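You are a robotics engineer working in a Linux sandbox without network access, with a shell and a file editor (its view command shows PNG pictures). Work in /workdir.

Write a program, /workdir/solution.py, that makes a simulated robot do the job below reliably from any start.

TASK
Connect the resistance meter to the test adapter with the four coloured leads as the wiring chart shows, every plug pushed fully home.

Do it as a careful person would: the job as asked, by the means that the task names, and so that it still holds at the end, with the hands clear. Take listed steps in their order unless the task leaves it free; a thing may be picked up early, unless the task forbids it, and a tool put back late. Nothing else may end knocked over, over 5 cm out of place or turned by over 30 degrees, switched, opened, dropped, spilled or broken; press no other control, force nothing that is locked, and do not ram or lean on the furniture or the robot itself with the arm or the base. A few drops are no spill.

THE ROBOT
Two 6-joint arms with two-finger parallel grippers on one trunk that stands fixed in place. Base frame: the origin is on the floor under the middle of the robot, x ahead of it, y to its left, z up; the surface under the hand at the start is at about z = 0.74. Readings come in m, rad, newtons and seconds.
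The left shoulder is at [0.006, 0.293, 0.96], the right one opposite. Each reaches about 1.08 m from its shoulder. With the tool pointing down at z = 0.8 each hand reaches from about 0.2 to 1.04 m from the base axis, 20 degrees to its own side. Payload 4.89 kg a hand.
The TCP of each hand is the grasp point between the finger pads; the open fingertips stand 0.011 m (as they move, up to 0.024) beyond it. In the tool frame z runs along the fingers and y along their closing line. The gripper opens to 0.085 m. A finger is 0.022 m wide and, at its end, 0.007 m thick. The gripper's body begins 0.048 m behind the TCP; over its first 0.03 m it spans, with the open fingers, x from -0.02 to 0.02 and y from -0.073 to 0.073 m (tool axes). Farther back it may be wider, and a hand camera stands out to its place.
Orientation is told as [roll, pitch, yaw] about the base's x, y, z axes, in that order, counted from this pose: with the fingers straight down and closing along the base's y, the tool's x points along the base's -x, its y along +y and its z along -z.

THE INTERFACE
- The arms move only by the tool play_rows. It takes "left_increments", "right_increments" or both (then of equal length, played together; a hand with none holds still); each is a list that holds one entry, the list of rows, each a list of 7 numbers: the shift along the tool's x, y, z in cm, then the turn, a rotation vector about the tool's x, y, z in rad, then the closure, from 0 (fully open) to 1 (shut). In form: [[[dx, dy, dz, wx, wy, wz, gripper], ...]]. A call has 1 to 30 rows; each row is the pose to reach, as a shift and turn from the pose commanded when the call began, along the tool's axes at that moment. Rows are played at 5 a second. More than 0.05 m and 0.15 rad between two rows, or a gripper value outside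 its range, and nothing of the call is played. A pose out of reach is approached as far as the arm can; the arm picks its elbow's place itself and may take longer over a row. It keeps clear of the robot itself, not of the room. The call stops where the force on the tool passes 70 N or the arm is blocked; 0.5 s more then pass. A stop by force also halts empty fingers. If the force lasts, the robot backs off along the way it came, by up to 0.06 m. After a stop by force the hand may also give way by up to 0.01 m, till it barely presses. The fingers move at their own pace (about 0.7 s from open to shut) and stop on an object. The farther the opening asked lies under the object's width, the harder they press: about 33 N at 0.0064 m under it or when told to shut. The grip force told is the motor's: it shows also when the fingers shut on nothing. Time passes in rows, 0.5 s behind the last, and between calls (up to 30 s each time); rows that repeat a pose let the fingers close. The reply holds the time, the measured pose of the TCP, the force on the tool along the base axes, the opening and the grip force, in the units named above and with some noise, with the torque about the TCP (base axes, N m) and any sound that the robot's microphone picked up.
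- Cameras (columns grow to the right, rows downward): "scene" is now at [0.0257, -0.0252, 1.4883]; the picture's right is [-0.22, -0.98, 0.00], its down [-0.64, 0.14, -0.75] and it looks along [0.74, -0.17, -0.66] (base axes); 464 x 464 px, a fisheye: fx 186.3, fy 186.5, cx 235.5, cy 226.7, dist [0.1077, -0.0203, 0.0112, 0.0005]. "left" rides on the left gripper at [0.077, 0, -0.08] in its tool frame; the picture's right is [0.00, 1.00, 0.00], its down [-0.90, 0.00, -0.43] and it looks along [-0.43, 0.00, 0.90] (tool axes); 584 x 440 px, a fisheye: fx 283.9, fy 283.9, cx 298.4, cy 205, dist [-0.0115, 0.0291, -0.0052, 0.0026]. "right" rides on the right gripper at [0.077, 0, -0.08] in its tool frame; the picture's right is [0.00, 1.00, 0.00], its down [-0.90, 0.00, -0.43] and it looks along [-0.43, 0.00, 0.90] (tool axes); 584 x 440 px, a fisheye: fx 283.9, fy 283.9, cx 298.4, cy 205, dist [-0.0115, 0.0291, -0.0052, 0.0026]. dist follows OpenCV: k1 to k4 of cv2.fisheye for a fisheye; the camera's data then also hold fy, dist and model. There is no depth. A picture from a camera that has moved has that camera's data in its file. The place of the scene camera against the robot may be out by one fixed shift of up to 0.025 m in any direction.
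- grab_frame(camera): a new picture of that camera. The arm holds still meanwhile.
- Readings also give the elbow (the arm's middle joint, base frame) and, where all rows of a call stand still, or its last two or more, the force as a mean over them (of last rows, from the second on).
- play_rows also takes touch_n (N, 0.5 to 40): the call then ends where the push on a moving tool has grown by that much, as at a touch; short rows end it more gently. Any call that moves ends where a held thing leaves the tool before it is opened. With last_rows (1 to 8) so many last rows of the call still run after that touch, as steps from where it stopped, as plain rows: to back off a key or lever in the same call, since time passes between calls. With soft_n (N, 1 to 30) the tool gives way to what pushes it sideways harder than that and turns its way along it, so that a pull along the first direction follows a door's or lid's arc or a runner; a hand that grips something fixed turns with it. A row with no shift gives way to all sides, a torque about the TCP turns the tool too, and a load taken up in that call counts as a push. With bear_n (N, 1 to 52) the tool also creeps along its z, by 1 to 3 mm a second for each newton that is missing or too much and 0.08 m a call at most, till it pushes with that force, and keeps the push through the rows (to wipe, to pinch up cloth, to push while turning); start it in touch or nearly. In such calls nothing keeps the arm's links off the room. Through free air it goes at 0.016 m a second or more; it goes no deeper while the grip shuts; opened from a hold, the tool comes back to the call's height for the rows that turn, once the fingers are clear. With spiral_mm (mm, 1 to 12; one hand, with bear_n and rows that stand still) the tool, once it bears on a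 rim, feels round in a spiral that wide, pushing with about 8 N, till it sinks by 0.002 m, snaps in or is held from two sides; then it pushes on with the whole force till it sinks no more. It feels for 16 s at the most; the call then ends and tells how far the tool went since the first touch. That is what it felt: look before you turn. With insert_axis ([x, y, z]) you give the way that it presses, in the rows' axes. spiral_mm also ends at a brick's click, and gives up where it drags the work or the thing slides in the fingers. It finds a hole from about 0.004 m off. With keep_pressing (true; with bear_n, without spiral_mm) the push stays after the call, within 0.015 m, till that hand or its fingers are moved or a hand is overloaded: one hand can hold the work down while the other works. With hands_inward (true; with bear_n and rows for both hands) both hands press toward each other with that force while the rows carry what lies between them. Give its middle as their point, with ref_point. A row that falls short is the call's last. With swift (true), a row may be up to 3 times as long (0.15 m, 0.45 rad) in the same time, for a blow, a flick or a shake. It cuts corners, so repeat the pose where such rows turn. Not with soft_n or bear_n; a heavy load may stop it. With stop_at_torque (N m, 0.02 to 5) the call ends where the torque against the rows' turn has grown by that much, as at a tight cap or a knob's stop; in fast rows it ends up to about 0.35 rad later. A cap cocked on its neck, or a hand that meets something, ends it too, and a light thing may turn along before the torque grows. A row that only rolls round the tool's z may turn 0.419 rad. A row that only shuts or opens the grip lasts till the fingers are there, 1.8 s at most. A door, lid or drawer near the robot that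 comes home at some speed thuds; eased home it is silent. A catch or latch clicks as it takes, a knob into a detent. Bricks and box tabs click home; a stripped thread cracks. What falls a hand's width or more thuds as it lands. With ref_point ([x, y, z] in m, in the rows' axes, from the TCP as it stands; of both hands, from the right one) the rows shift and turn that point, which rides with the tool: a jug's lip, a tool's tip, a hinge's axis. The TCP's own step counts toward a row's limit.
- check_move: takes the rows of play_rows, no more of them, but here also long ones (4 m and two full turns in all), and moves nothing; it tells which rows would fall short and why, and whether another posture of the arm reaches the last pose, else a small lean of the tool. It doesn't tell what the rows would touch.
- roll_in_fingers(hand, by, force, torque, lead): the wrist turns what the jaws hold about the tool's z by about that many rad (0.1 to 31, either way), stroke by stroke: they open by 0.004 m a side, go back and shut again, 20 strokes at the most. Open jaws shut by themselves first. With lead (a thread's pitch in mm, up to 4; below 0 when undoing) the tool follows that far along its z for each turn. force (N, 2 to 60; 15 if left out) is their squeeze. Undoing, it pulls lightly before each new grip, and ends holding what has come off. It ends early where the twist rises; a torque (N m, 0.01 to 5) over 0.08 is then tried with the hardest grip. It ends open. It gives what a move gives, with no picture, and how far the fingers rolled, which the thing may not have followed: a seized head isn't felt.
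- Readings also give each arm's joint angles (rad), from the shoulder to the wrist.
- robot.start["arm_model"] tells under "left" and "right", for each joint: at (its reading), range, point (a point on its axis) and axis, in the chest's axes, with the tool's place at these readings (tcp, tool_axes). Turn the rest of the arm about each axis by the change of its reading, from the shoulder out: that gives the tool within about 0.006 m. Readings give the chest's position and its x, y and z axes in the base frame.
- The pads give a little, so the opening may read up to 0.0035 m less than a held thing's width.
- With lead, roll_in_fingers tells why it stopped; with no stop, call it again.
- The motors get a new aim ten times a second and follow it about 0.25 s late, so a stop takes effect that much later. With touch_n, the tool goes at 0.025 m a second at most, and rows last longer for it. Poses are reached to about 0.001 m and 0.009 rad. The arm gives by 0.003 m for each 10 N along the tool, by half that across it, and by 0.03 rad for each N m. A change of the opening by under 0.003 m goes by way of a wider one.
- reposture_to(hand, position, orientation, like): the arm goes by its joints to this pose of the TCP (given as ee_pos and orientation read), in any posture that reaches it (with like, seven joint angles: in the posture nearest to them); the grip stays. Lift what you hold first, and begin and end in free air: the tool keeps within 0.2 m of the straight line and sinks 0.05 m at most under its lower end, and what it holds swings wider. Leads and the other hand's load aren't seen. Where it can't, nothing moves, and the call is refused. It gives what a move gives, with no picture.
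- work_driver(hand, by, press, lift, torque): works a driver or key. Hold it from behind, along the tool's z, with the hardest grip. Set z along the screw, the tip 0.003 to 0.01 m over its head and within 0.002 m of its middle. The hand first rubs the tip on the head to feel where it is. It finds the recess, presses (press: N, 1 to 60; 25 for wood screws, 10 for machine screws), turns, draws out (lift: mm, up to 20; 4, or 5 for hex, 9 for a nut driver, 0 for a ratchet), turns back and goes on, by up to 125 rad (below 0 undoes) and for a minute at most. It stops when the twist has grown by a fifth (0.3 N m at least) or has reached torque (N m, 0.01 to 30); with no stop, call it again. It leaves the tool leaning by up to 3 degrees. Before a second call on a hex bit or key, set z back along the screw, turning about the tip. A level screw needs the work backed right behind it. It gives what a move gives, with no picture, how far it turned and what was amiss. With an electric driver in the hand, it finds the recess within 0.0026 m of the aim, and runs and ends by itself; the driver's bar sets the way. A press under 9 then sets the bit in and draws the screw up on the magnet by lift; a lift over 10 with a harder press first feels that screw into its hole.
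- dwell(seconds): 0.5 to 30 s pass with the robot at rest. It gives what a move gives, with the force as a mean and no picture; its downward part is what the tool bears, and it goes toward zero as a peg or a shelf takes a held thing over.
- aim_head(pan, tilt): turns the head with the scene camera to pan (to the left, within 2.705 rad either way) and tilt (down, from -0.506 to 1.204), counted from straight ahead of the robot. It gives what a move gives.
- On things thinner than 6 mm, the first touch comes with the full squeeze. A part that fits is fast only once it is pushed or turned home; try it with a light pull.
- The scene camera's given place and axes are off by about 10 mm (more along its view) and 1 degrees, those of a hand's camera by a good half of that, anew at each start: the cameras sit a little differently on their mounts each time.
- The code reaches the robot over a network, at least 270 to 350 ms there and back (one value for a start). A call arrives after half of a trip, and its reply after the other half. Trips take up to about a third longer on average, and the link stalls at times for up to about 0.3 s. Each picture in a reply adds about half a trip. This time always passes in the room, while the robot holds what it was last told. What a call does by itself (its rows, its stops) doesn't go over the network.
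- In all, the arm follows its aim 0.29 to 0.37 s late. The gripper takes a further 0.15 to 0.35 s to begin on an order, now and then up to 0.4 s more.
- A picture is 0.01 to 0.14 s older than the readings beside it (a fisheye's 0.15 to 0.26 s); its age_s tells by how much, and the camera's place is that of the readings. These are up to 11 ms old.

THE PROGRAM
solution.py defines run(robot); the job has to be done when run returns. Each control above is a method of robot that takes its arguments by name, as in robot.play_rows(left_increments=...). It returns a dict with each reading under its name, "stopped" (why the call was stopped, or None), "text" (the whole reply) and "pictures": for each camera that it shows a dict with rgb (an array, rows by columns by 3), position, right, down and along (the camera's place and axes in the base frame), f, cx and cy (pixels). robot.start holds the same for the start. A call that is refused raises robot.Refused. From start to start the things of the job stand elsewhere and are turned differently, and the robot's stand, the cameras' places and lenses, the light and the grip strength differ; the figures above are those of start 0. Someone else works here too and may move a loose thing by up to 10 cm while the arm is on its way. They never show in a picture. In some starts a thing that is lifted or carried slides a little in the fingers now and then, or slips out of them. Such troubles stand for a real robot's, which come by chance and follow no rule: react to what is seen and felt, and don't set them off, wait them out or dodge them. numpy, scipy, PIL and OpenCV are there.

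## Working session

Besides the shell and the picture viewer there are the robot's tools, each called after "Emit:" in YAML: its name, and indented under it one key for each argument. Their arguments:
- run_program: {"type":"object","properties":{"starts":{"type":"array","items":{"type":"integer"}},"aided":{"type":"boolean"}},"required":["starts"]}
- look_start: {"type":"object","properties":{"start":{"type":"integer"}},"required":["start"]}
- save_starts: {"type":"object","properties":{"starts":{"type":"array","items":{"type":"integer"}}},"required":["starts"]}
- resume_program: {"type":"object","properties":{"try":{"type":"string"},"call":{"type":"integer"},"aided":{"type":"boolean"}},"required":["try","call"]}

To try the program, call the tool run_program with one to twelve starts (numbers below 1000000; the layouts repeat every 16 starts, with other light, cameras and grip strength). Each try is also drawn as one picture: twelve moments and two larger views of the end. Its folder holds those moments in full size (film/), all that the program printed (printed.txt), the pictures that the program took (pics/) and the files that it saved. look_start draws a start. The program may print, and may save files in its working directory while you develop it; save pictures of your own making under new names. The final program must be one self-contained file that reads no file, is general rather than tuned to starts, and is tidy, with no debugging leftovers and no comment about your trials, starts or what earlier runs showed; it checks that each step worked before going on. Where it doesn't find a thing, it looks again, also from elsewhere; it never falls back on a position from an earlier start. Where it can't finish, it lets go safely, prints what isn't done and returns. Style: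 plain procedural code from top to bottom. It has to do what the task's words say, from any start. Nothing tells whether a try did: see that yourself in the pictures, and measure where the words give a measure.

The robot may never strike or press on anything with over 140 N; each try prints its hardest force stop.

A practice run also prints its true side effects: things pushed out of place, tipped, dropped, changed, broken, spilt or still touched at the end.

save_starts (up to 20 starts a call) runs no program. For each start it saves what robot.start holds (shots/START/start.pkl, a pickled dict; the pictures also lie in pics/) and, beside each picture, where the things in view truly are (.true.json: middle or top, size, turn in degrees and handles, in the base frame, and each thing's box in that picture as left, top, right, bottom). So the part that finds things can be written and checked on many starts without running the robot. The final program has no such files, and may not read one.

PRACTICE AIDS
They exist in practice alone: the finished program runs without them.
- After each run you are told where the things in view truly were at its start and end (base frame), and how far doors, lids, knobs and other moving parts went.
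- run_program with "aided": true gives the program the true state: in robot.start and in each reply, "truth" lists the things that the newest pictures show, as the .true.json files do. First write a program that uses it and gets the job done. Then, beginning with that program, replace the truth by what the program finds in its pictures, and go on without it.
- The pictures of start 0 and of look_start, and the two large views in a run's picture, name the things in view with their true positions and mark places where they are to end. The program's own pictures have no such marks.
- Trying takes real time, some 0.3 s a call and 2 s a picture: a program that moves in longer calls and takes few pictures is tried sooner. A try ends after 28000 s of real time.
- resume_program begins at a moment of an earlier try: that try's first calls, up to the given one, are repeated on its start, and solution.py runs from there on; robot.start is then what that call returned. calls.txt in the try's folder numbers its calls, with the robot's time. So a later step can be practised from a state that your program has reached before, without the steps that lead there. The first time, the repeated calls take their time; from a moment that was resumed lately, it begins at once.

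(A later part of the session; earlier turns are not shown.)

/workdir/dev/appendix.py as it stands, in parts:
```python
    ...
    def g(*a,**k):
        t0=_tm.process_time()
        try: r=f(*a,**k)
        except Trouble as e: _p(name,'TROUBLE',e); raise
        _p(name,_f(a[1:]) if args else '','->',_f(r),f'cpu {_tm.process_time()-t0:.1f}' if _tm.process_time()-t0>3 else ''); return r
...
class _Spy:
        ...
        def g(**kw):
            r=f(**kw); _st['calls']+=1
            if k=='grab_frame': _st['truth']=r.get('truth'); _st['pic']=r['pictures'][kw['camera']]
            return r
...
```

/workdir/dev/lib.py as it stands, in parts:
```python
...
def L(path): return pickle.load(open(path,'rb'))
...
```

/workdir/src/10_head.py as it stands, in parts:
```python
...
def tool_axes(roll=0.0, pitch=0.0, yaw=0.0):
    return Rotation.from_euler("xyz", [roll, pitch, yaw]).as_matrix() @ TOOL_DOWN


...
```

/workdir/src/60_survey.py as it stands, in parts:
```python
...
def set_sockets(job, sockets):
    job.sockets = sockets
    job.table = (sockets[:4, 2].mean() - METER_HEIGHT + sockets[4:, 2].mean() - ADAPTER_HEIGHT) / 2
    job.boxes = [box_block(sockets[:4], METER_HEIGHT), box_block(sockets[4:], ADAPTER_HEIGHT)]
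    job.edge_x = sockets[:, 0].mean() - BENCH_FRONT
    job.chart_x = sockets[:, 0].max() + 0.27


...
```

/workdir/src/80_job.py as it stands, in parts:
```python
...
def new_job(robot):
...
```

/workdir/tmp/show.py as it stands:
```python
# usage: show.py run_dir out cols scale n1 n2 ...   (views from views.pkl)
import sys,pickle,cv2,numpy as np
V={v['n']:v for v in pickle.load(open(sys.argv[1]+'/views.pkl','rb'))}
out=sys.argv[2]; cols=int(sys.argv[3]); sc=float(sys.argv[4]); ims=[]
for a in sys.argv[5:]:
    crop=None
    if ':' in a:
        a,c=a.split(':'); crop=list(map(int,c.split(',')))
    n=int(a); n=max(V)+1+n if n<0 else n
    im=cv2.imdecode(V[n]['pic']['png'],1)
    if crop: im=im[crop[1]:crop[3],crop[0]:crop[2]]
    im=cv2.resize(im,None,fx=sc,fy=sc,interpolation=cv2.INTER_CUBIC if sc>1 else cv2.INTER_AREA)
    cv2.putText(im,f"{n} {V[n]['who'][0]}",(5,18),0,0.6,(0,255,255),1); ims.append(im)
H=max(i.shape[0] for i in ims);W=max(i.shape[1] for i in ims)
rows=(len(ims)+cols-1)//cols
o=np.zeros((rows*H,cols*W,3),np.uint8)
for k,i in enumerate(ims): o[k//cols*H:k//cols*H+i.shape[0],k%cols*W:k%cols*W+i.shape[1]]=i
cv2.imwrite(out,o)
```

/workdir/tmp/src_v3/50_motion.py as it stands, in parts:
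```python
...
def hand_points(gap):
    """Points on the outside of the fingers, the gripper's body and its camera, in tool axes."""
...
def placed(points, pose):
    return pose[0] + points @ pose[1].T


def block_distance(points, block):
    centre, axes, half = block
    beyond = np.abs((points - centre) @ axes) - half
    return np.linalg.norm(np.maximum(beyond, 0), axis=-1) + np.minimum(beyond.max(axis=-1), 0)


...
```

View /workdir/runs/010_start28/film.png

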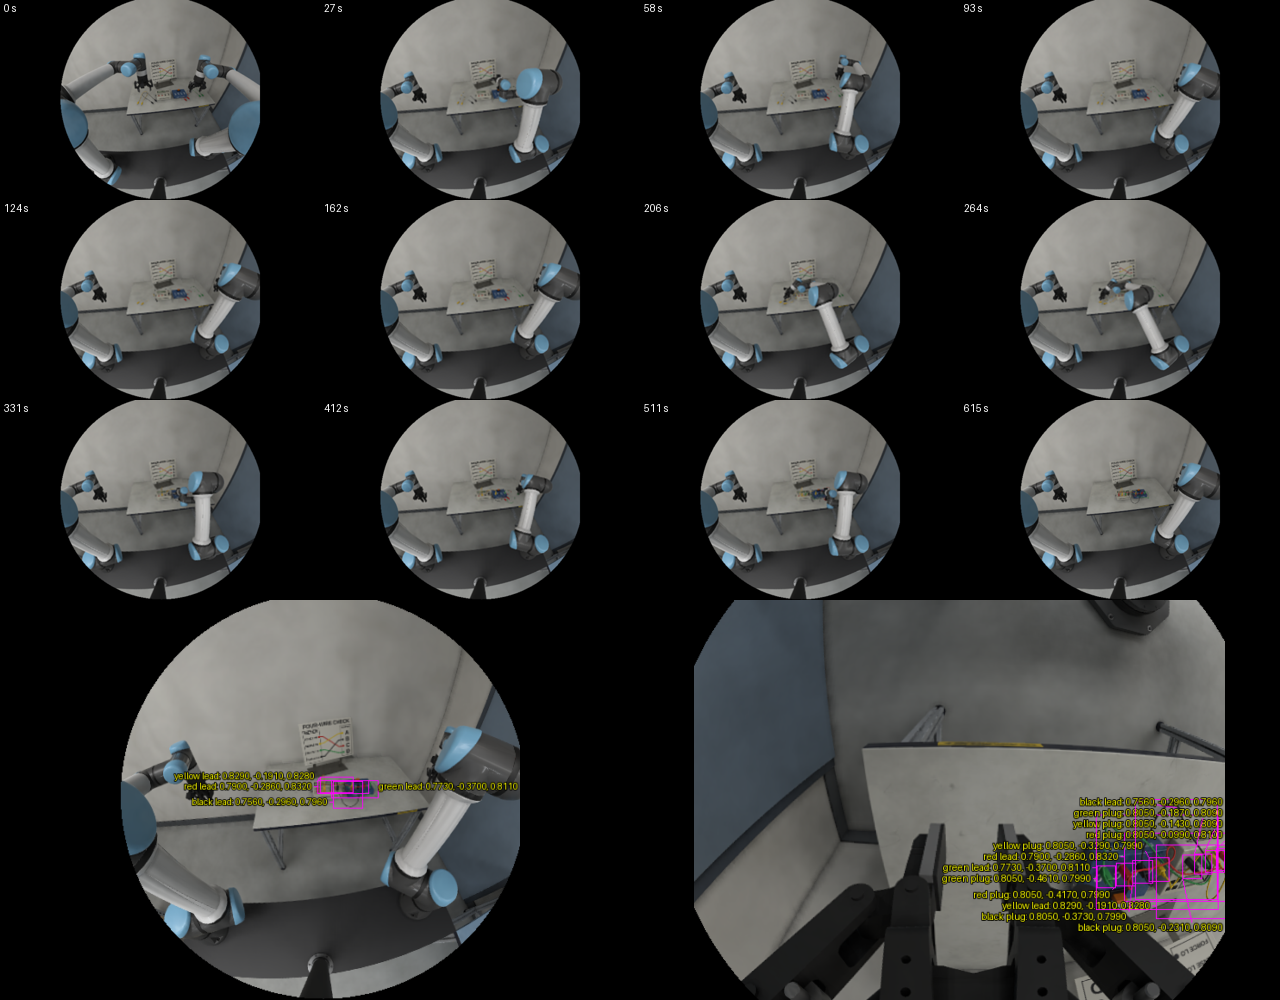

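```bash
cd /workdir; python3 tmp/show.py runs/010_start28 tmp/a.png 3 1.0 20 51 52 54 56 57;  python3 tmp/show.py runs/010_start23 tmp/b.png 3 1.0 17 18 20 26 33 34; grep -B4 "pick TROUBLE" runs/010_start23/log.txt runs/010_start26/log.txt -h | grep -v "play . [0-9]* {} " | cut -c1-220; grep "measure" runs/010_start23/log.txt | head -24 | grep -v view | cut -c1-200
```

```text
[  90.6 v18 c41] measure right <black [702.3  -9.7 746.8] a[-83.  56.   0.] m0.03> -> <black [702.2  -9.4 746.8] a[-82.  57.   0.] m0.06> 
[  97.4 v18 c44]    play r 5 {'touch_n': 5.0} ([714.8 -18.1 766.9], rpy[  0.   45.  -34.8]) err [ 1.2 -0.1  6.7] [ 2.4 -1.4  1.6] F [-0.4, -0.1, -0.9] gap 0.0296 row 5 (right hand): touch 
[  97.4 v18 c44] pick TROUBLE the fingers met something beside the black plug
--
[ 106.4 v20 c49] measure right <black [703.   -9.9 746.8] a[-83.  56.   0.] m0.04> -> <black [702.4  -9.5 746.8] a[-82.  57.   0.] m0.07> 
[ 113.4 v20 c52]    play r 5 {'touch_n': 5.0} ([714.9 -18.2 766.9], rpy[  0.   45.  -34.9]) err [-0.2  0.4  6.4] [-1.4 -1.4  1.4] F [-1.3, -0.3, 2.3] gap 0.0296 row 5 (right hand): touch 
[ 113.4 v20 c52] pick TROUBLE the fingers met something beside the black plug
--
[ 169.0 v24 c74]    play r 5 {'touch_n': 5.0} ([738.   18.  766.9], rpy[  0.  45. -53.]) err [0.8 0.1 4.9] [1.7 0.6 3.3] F [-0.5, 0.9, 0.2] gap 0.0299 row 5 (right hand): touch 
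[ 169.0 v24 c74] pick TROUBLE the fingers met something beside the black plug
--
[ 198.2 v26 c84]    play r 5 {'touch_n': 5.0} ([738.   18.1 766.9], rpy[ -0.   45.  -52.9]) err [0.9 0.4 3.8] [-0.5 -3.4 -2.5] F [-0.5, 0.2, -0.2] gap 0.0299 row 5 (right hand): touch 
[ 198.2 v26 c84] pick TROUBLE the fingers met something beside the black plug
--
[ 291.4 v34 c122] measure right <black [667.7 -61.1 746.8] a[-91.  42.   0.] m0.04> -> <black [668.2 -61.2 746.8] a[-91.  42.   0.] m0.09> 
[ 297.9 v34 c125]    play r 5 {'touch_n': 5.0} ([682.1 -67.6 766.9], rpy[  0.   45.  -24.9]) err [ 0.2 -1.1  8. ] [7.5 8.6 4.4] F [0.2, 0.4, -0.6] gap 0.0295 row 4 (right hand): touch 
[ 297.9 v34 c125] pick TROUBLE the fingers met something beside the black plug
--
[ 306.5 v36 c130] measure right <black [667.8 -61.7 746.8] a[-91.  41.   0.] m0.03> -> <black [667.6 -61.5 746.8] a[-91.  41.   0.] m0.09> 
[ 313.4 v36 c133]    play r 5 {'touch_n': 5.0} ([681.6 -67.8 766.9], rpy[  0.   45.  -24.1]) err [-0.4  0.5  6.6] [-1.  -0.4 -1. ] F [0.3, 0.8, 0.3] gap 0.0295 row 5 (right hand): touch 
[ 313.4 v36 c133] pick TROUBLE the fingers met something beside the black plug
--
[ 205.6 v26 c92] measure right <black [710.7 -20.  746.8] a[-89.  45.   0.] m0.04> -> <black [710.9 -20.  746.8] a[-89.  46.   0.] m0.06> 
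[ 212.2 v26 c95]    play r 5 {'touch_n': 5.0} ([724.4 -27.  766.9], rpy[ -0.   45.  -27.5]) err [-0.8  0.4  6.1] [ 0.  -5.4 -3. ] F [-0.8, 0.0, 0.9] gap 0.03 row 5 (right hand): touch 
[ 212.2 v26 c95] pick TROUBLE the fingers met something beside the black plug
--
[ 220.8 v28 c100] measure right <black [710.8 -20.2 746.8] a[-89.  45.   0.] m0.03> -> <black [710.8 -19.9 746.8] a[-89.  46.   0.] m0.06> 
[ 227.5 v28 c103]    play r 5 {'touch_n': 5.0} ([724.4 -26.9 766.9], rpy[ -0.   45.  -27.3]) err [ 0.2 -0.5  6.5] [-0.6 -0.4 -3.4] F [-0.2, 0.2, 1.5] gap 0.03 row 5 (right hand): touch 
[ 227.5 v28 c103] pick TROUBLE the fingers met something beside the black plug
[  90.6 v18 c41] measure right <black [702.3  -9.7 746.8] a[-83.  56.   0.] m0.03> -> <black [702.2  -9.4 746.8] a[-82.  57.   0.] m0.06> 
[ 106.4 v20 c49] measure right <black [703.   -9.9 746.8] a[-83.  56.   0.] m0.04> -> <black [702.4  -9.5 746.8] a[-82.  57.   0.] m0.07> 
[ 122.3 v22 c57] measure right <black [702.9  -9.9 746.8] a[-83.  56.   0.] m0.03> -> <black [702.3  -9.5 746.8] a[-82.  57.   0.] m0.07> 
[ 153.9 v24 c70] measure left <black [729.2  30.1 746.8] a[-61.  79.   0.] m0.04> -> <black [728.8  30.2 746.8] a[-60.  80.   0.] m0.06> 
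[ 184.7 v26 c80] measure left <black [728.9  30.4 746.8] a[-62.  79.   0.] m0.04> -> <black [728.8  30.3 746.8] a[-60.  80.   0.] m0.06> 
[ 213.9 v28 c90] measure left <black [729.3  30.2 746.8] a[-61.  79.   0.] m0.05> -> <black [728.8  30.3 746.8] a[-60.  80.   0.] m0.07> 
[ 238.8 v30 c102] measure left <black [759.4  50.5 746.8] a[-38.  93.   0.] m0.04> -> <black [759.5  50.2 746.8] a[-37.  93.   0.] m0.05> 
[ 291.4 v34 c122] measure right <black [667.7 -61.1 746.8] a[-91.  42.   0.] m0.04> -> <black [668.2 -61.2 746.8] a[-91.  42.   0.] m0.09> 
[ 306.5 v36 c130] measure right <black [667.8 -61.7 746.8] a[-91.  41.   0.] m0.03> -> <black [667.6 -61.5 746.8] a[-91.  41.   0.] m0.09> 
[ 321.8 v38 c138] measure right <black [668.  -61.8 746.8] a[-91.  41.   0.] m0.04> -> <black [667.7 -61.6 746.8] a[-91.  41.   0.] m0.09> 
[ 344.6 v40 c150] measure right <black [669.9 -64.6 746.8] a[-92.  39.   0.] m0.10> -> <black [669.9 -64.4 748.6] a[-92.  40.   3.] m0.07> 
[ 368.2 v42 c162] measure right <black [682.8 -29.4 746.8] a[-78.  62.   0.] m0.14> -> <black [682.8 -29.5 746.9] a[-78.  63.  -4.] m0.08> 
```

View /workdir/tmp/a.png

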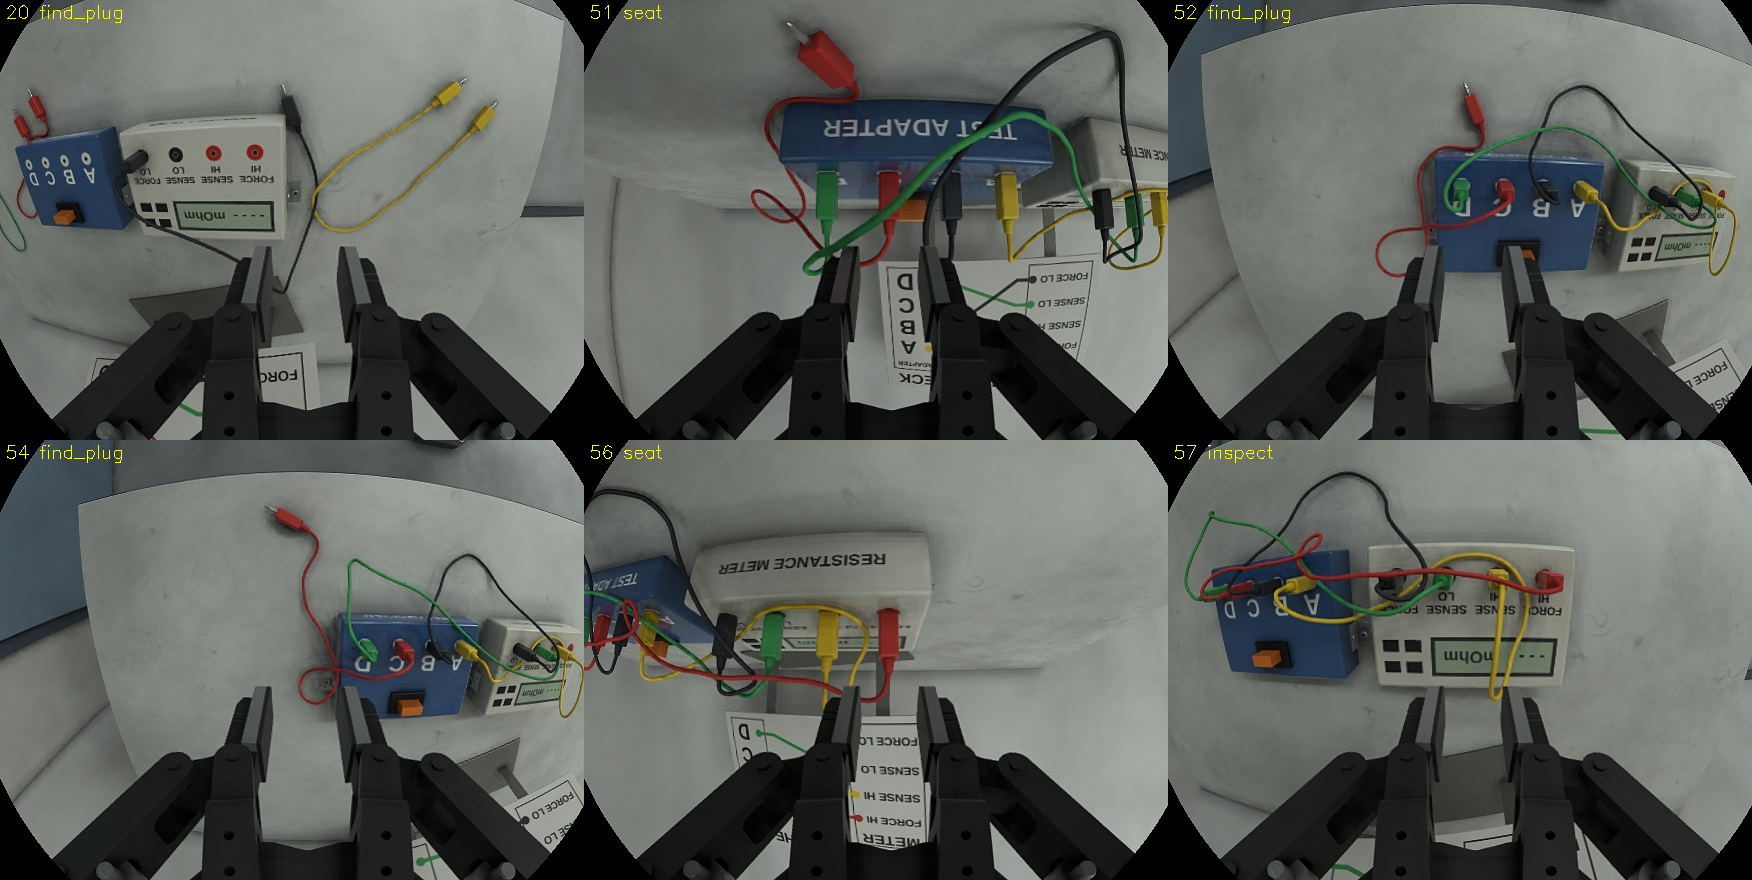

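View /workdir/tmp/b.png

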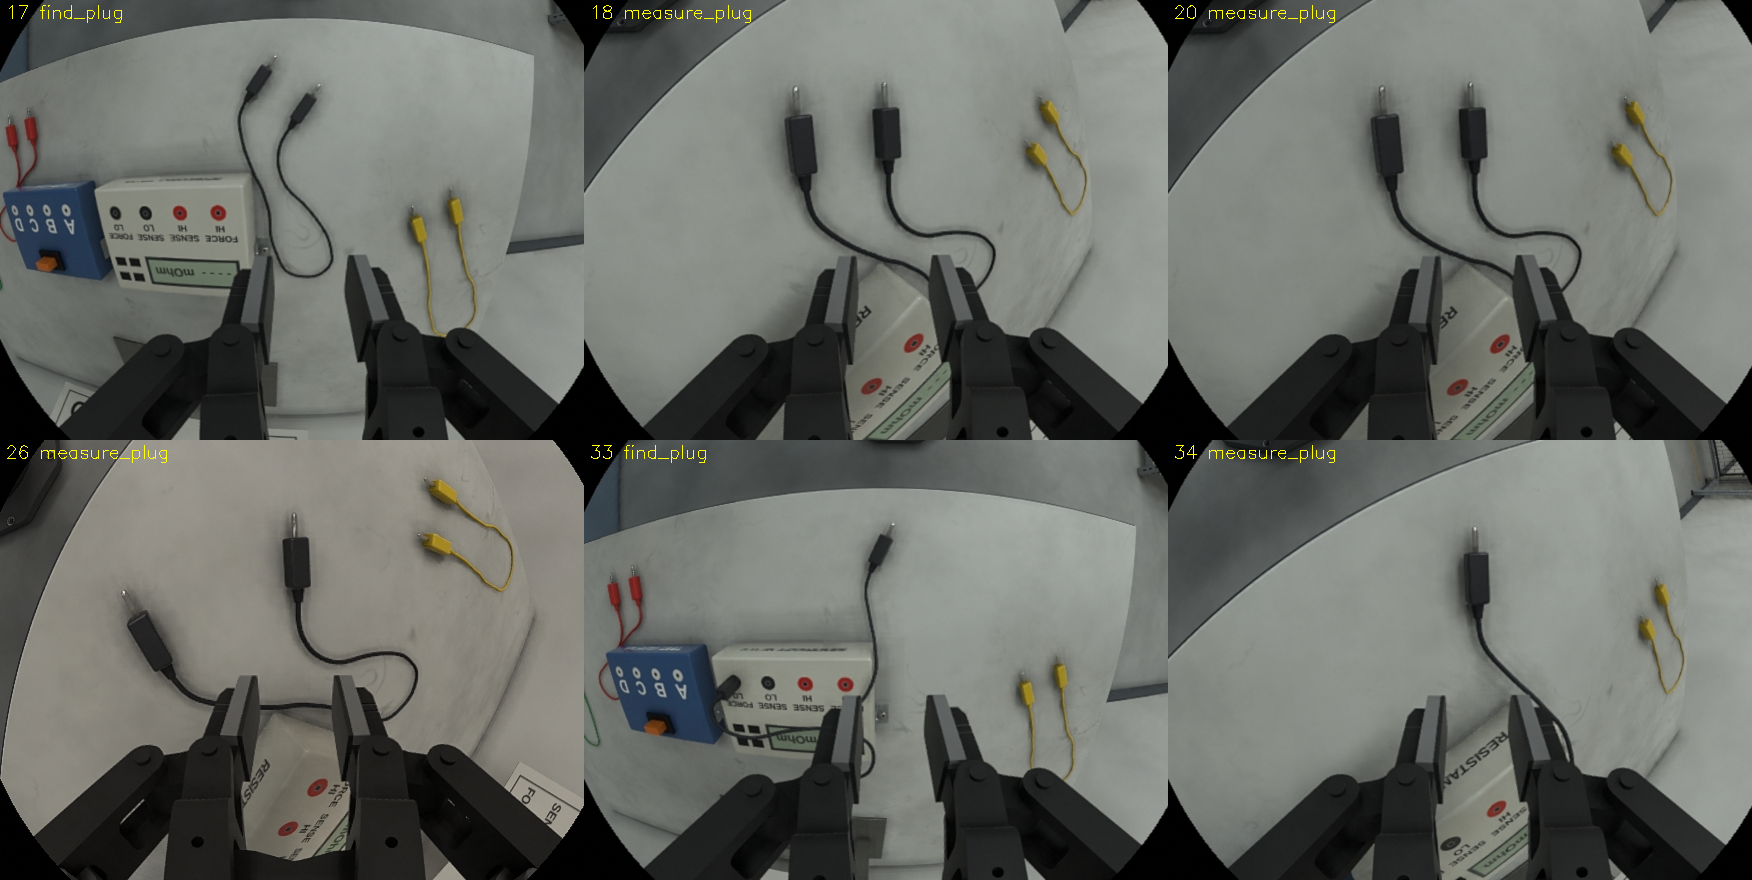

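```bash
cd /workdir; cat > tmp/c12.py <<'E'
exec(open('/workdir/dev/lib.py').read())
import re
np.set_printoptions(precision=1,suppress=True,linewidth=200)
rows=[]
for run in sorted(glob.glob('runs/00[89]*')+glob.glob('runs/01*')):
    d=L(run+'/views.pkl')[-1]; job=new_job(SimpleNamespace(start=L('/workdir/shots/0/start.pkl'))); set_sockets(job,d['sockets'])
    Ls=open(run+'/log.txt').read().split('\n')
    for i,l in enumerate(Ls):
        if "{'touch_n': 5.0}" in l and 'gap 0.0' in l:
            m=re.search(r'play (.) (\d+).*\(\[(.*?)\], rpy\[(.*?)\]\) err \[(.*?)\]',l)
            p,r,e=[np.array(g.split(),float) for g in m.groups()[2:]]
            if abs(r[1])<20 or int(m.group(2))<3: continue
            pose=((p+e)/1000,tool_axes(*np.radians(r)))
            P=hand_points(0.03); D=np.min([block_distance(placed(P,pose),b) for b in job.boxes],axis=0)
            # corner/edge points of the boxes in tool axes
            E=np.vstack([b[0]+(np.array([[sx,t,1] for sx in(-1,1) for t in np.linspace(-1,1,96)]+[[t,sy,1] for sy in(-1,1) for t in np.linspace(-1,1,71)])*b[2])@b[1].T for b in job.boxes])
            T=(E-pose[0])@pose[1]; k=np.linalg.norm(T[:,:2]*[1,0.7],axis=1).argmin()
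            rows.append((D.min()*1000,run[5:],m.group(1),r,'TOUCH' if 'touch' in l.split('gap')[1] else '',e[2],P[D.argmin()]*1000,T[k]*1000))
for r in sorted(rows,key=lambda r:r[0])[:32]: print(f'{r[0]:.1f}',*r[1:])
E
python3 tmp/c12.py
```

```text
1.0 009_start10 r [  0.  -28.6  -6.4]  1.1 [-12.2 -26.8   3.3] [-23.7 -27.6 -16.4]
2.4 010_start26 r [  0.  -28.6 -10.4]  2.5 [-12.2 -26.8   3.3] [-23.8 -28.6 -14.8]
3.0 009_start9 r [ 0.  45.   3.5]  -1.7 [-20.   61.  -52.9] [-20.3  59.6 -49. ]
4.6 010_start24 r [ 0.  35.   6.3]  -0.1 [-20.  -61.  -52.9] [-27.   -5.4 -52.3]
4.8 010_start24 r [  0.   36.4 -47.3]  -0.2 [-20.   61.  -52.9] [-31.6  54.8 -57.6]
5.9 009_start12 r [ -0.   51.4 -53.8]  -0.2 [ -39.6  -52.8 -107. ] [ -48.6  -44.7 -108.9]
6.6 009_start0 r [   0.    45.  -112.7]  -0.1 [  0.   56.  -44.4] [ 14.5  52.6 -25.7]
7.5 010_start31 r [ -0.  -28.6  10.2]  -0.2 [-11.8  25.2  10.1] [-23.9  32.2  -6.4]
7.6 009_start10 r [ 0.  46.3 45.9]  -0.7 [-20.    6.  -52.9] [-25.6  10.8 -55. ]
9.1 009_start12 r [ 0.  35.  45.7]  -0.6 [-20.  -56.  -44.4] [-32.1 -54.5 -44.2]
9.4 010_start26 r [ -0.   45.  -39.5]  1.0 [-38. -40. -85.] [-44.2 -32.  -83.1]
9.6 008_start2 r [  0.   34.9 -30.5]  -0.4 [-20.   61.  -52.9] [-40.3  40.8 -61.8]
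10.6 010_start23 r [  0.   42.7 -38.9] TOUCH 2.0 [-38.  20. -85.] [-41.7  24.5 -74. ]
10.9 010_start26 r [ -0.   45.  -27.5] TOUCH 6.1 [-38. -20. -85.] [-30.3 -15.4 -61.9]
10.9 008_start2 r [  0.   34.2 -31. ]  -0.2 [-20.   61.  -52.9] [-41.4  42.3 -61.2]
10.9 010_start23 r [ -0.   45.  -52.9] TOUCH 3.8 [-38. -20. -85.] [-47.6 -24.7 -82.4]
11.2 010_start23 r [  0.   45.  -34.9] TOUCH 6.4 [-38. -20. -85.] [-40.2  -8.3 -71.3]
11.3 010_start26 r [ -0.   45.  -27.3] TOUCH 6.5 [-38. -20. -85.] [-29.6 -15.4 -60.7]
11.5 009_start2 r [ -0.   33.9 -31.1]  -0.3 [-20.   61.  -52.9] [-41.9  43.  -61.1]
11.5 010_start23 r [  0.   45.  -34.8] TOUCH 6.7 [-38. -20. -85.] [-39.4  -8.8 -70.2]
11.6 010_start23 r [  0.  45. -53.] TOUCH 4.9 [-38. -20. -85.] [-48.2 -24.2 -81.4]
11.9 010_start23 r [  0.   45.  -24.1] TOUCH 6.6 [-38.  40. -85.] [-47.3  30.5 -78.1]
12.0 008_start2 r [  0.   33.3 -30.3]  -0.3 [-20.   61.  -52.9] [-42.2  42.9 -60.5]
12.4 008_start2 r [  0.   33.1 -30.8]  -0.7 [-20.   61.  -52.9] [-42.9  42.6 -61.2]
12.4 008_start2 r [  0.   37.7 -48.7]  0.5 [-20.   56.  -44.4] [-31.9  58.9 -46.1]
12.5 008_start2 r [  0.   33.1 -30.5]  -0.5 [-20.   61.  -52.9] [-43.   42.6 -61. ]
12.8 010_start23 r [  0.   45.  -24.9] TOUCH 8.0 [-38.  40. -85.] [-46.8  32.5 -75.7]
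12.9 008_start2 r [  0.   32.6 -30.5]  -0.1 [-20.   61.  -52.9] [-42.9  43.6 -59.7]
12.9 008_start2 r [  0.   33.3 -30.5]  -1.1 [-20.   61.  -52.9] [-42.9  43.4 -61.9]
13.0 008_start2 r [ -0.   33.1 -30. ]  -0.2 [-20.   61.  -52.9] [-43.5  42.  -61. ]
13.1 008_start2 r [  0.   33.7 -29.7]  0.5 [-20.   61.  -52.9] [-43.9  41.1 -61.2]
13.4 008_start2 r [ 0.  46.1  7.3]  0.5 [-38.  -0. -85.] [-40.4  -7.2 -68.2]
```

```bash
cd /workdir; awk '/v55 c/,/v57 c/' runs/010_start28/log.txt | tail -n +3 | cut -c1-260 | tail -16; grep -h -A1 "play.*touch_n': 20" runs/010*/log.txt | grep play | sed 's/.*play \(.\).*\] rpy//; s/.*rpy\[\([^]]*\)\]) err \(\[[^]]*\]\) \[[^]]*\] F \(\[[^]]*\]\) gap \([0-9.]*\)/\1 \2 \3/' | cut -c1-120 | head -30; python3 tmp/show.py runs/010_start28 tmp/a.png 2 4 56:240,130,380,280 58:380,100,520,250
```

```text
[ 561.0 v55 c231]    play r 2 {} ([ 665.9 -538.7  767.1], rpy[-0.  45.9 58.4]) err [-0.9  1.   0.2] [ 3.7 -0.5 -0.7] F [0.1, 0.7, -0.2] gap 0.0142  
[ 561.0 v55 c231] pick (right, <red [ 657.8 -552.   749. ] a[-52. -85.   2.] m0.01>, ([ 665.9 -538.7  767.1], rpy[-0.  45.9 58.4]), 0.0300) -> None 
[ 568.0 v55 c232]    play r 30 {} ([ 707.2 -219.9  936.5], rpy[ -0. -45.   0.]) err [-0.4  0.4  0.5] [-2.7 -1.1 -0.7] F [0.5, 0.2, -1.1] gap 0.0142  
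[ 570.7 v55 c233]    play r 9 {} ([786.3 -99.5 854.5], rpy[ -0. -45.   0.]) err [-1.6  1.   1.3] [-3.4 -3.1 -1.4] F [0.2, -0.1, -0.3] gap 0.0142  
[ 570.7 v55 c233] bring_over (right, 0) -> None 
[ 573.7 v55 c234]    play r 11 {'touch_n': 6.0} ([786.3 -99.5 835.5], rpy[ -0. -45.   0.]) err [-2.   0.9  7.8] [-3.4 -5.1 -1.4] F [0.5, 0.1, 0.7] gap 0.0142 row 11 (right hand): touch 
[ 579.1 v55 c235]    play r 3 spiral ([784.3 -98.6 843.3], rpy[  0.1 -45.3   0.1]) err [ -2.4  -0.5 -15.2] [  0.6 -43.    3.3] F [0.5, 0.7, 1.4] gap 0.0142 row 3 (right hand): it sank and bears again, or is held from two sides ['the right tool went since the f
[ 581.6 v55 c236]    play r 19 {'touch_n': 20.0} ([781.9 -99.1 792.1], rpy[  0.3 -47.8  -0.2]) err [-0.3 -0.1 35.6] [ 1.9 -9.   5.3] F [2.2, 0.7, 0.5] gap 0.0142 row 8 (right hand): touch 
[ 581.6 v55 c236] push_home (right, 0) -> True 
[ 583.3 v55 c237]    play r 2 {} ([781.6 -99.2 827.7], rpy[  0.5 -48.3  -0.6]) err [ 0.   0.1 -0.8] [-1.7  9.  -0.6] F [-1.0, 0.3, 0.4] gap 0.0257  
[ 585.3 v55 c238]    play r 5 {} ([721.9 -99.3 880.9], rpy[  0.5 -48.3  -0.6]) err [ 1.7 -0.2  0.6] [-3.7  9.  -0.6] F [-0.8, 0.3, -0.1] gap 0.026  
[ 585.3 v56 c239]    view r seat 
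[ 585.3 v56 c239] height_above_home ([804.9 -99.5 795.8], red) -> 0.0010 
[ 585.3 v56 c239] ===== inspect seated {3: 'black', 5: 'black', 1: 'yellow', 4: 'yellow', 7: 'green', 2: 'green', 6: 'red', 0: 'red'}
[ 588.9 v56 c240]    play r 10 {} ([ 848.5 -165.3  957.3], rpy[-0.   5.7 -0. ]) err [ 1.8  1.9 -0.7] [ 4.3 10.  -3. ] F [-0.7, -0.2, -0.3] gap 0.0256  
[ 588.9 v57 c241]    view r inspect 
 -0. -55.   0. [-0.  -0.4 29.2] [1.6, -1.1, 2.6] row 13 (left hand): touch ['heard: snap']
 -0.1 -60.3  -0.3 [ 0.1 -0.1 35.8] [1.0, 0.4, 4.4] row 8 (right hand): touch 
  0. -45.  -0. [ 0.3 -0.8 29.6] [-3.9, 1.0, 1.0] row 10 (right hand): touch ['heard: snap']
 -0.8 -56.7   0.4 [-0.2 -0.3 35.8] [-0.7, 1.1, 4.7] row 8 (left hand): touch 
 -0.  -44.8   0.  [ 0.4 -0.6 28.3] [-1.3, -2.5, 2.9] row 11 (right hand): touch ['heard: snap']
 -0.  -57.7   0.2 [-0.1  0.  35.7] [0.6, 1.2, 3.7] row 8 (right hand): touch 
  0.6 -46.3  -1.3 [-0.1  0.1 35.9] [1.1, 0.2, 1.4] row 8 (right hand): touch 
  0.  -44.5  -0.  [ 0.9 -0.5 28.3] [-2.3, -2.8, 3.3] row 12 (right hand): touch ['heard: snap']
  0.4 -58.1   1.2 [-0.2  0.3 35.8] [-1.2, -1.2, 2.5] row 8 (right hand): touch 
 -0.2 -48.4  -0.1 [-0.5  0.1 35.7] [1.6, -0.3, 3.6] row 8 (right hand): touch 
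 -0.  -45.2  -0.  [ 1.3 -0.5 31.5] [0.4, 0.2, 2.8] row 10 (right hand): touch ['heard: snap']
 -0. -55.  -0. [-0.3 -0.4 28.3] [1.1, 0.8, 3.4] row 13 (left hand): touch ['heard: snap']
 -0.  -45.2   0.  [ 1.5 -0.4 31.2] [-0.9, 0.5, 4.3] row 11 (right hand): touch 
 -0.3 -46.4   0.3 [-0.6  1.9  0.1] [6.5, 4.1, 6.2]  ['the right tool went since the first touch: [-0.0012, 0.0018, -0.00
 -0.  -45.2   0.  [ 0.2 -0.3 28.5] [2.2, -0.7, 3.1] row 12 (right hand): touch ['heard: snap']
  0.  -55.2  -0.  [-0.  -0.5 28.2] [-0.3, 1.4, 2.8] row 12 (right hand): touch ['heard: snap']
 -0.4 -49.4   0.2 [-0.3 -0.2 35.7] [-1.4, -0.2, 2.7] row 8 (right hand): touch 
  0.  -56.9   0.1 [-0.4  0.1 35.7] [0.9, 0.5, 3.0] row 7 (right hand): touch 
  0.1 -59.2  -0.3 [-0.1  0.  35.8] [-0.9, 1.0, 2.5] row 7 (right hand): touch 
 -0.3 -59.1  -0.  [ 0.   0.1 35.8] [0.7, 1.1, 3.4] row 8 (right hand): touch 
 -0.6 -58.7   0.3 [ 0.4 -0.2 35.6] [1.2, 0.1, 3.3] row 7 (right hand): touch 
 -0. -55.   0. [-0.4 -0.1 28.6] [2.1, -0.7, 4.0] row 12 (left hand): touch ['heard: snap']
 -0.7 -47.4   0.6 [-0.3 -0.1 35.7] [0.8, -0.7, 2.4] row 8 (right hand): touch 
  0. -45.  -0. [ 0.2  0.2 34.6] [1.9, 0.0, 2.7] row 9 (right hand): touch 
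 -0.  -44.3   0.  [-0.2  0.  26.5] [0.6, 0.5, 3.6] row 13 (right hand): touch ['heard: snap']
 -0.5 -56.8  -0.  [ 0.3 -0.2 35.8] [-1.2, 0.1, 4.2] row 8 (right hand): touch 
 -0.  -44.6   0.  [ 0.4  0.4 28.4] [-2.6, 0.8, 1.2] row 12 (right hand): touch ['heard: snap']
 -0.5 -58.6   0.4 [ 0.1 -0.1 35.6] [-1.3, -0.1, 3.2] row 7 (right hand): touch 
 -0.  -54.3   0.  [ 0.4  0.2 28.6] [-1.3, 0.8, 3.1] row 13 (right hand): touch ['heard: snap']
  1.3 -57.4   0.1 [-0.2 -0.2 35.9] [-2.0, 1.2, 1.9] row 9 (left hand): touch 
```

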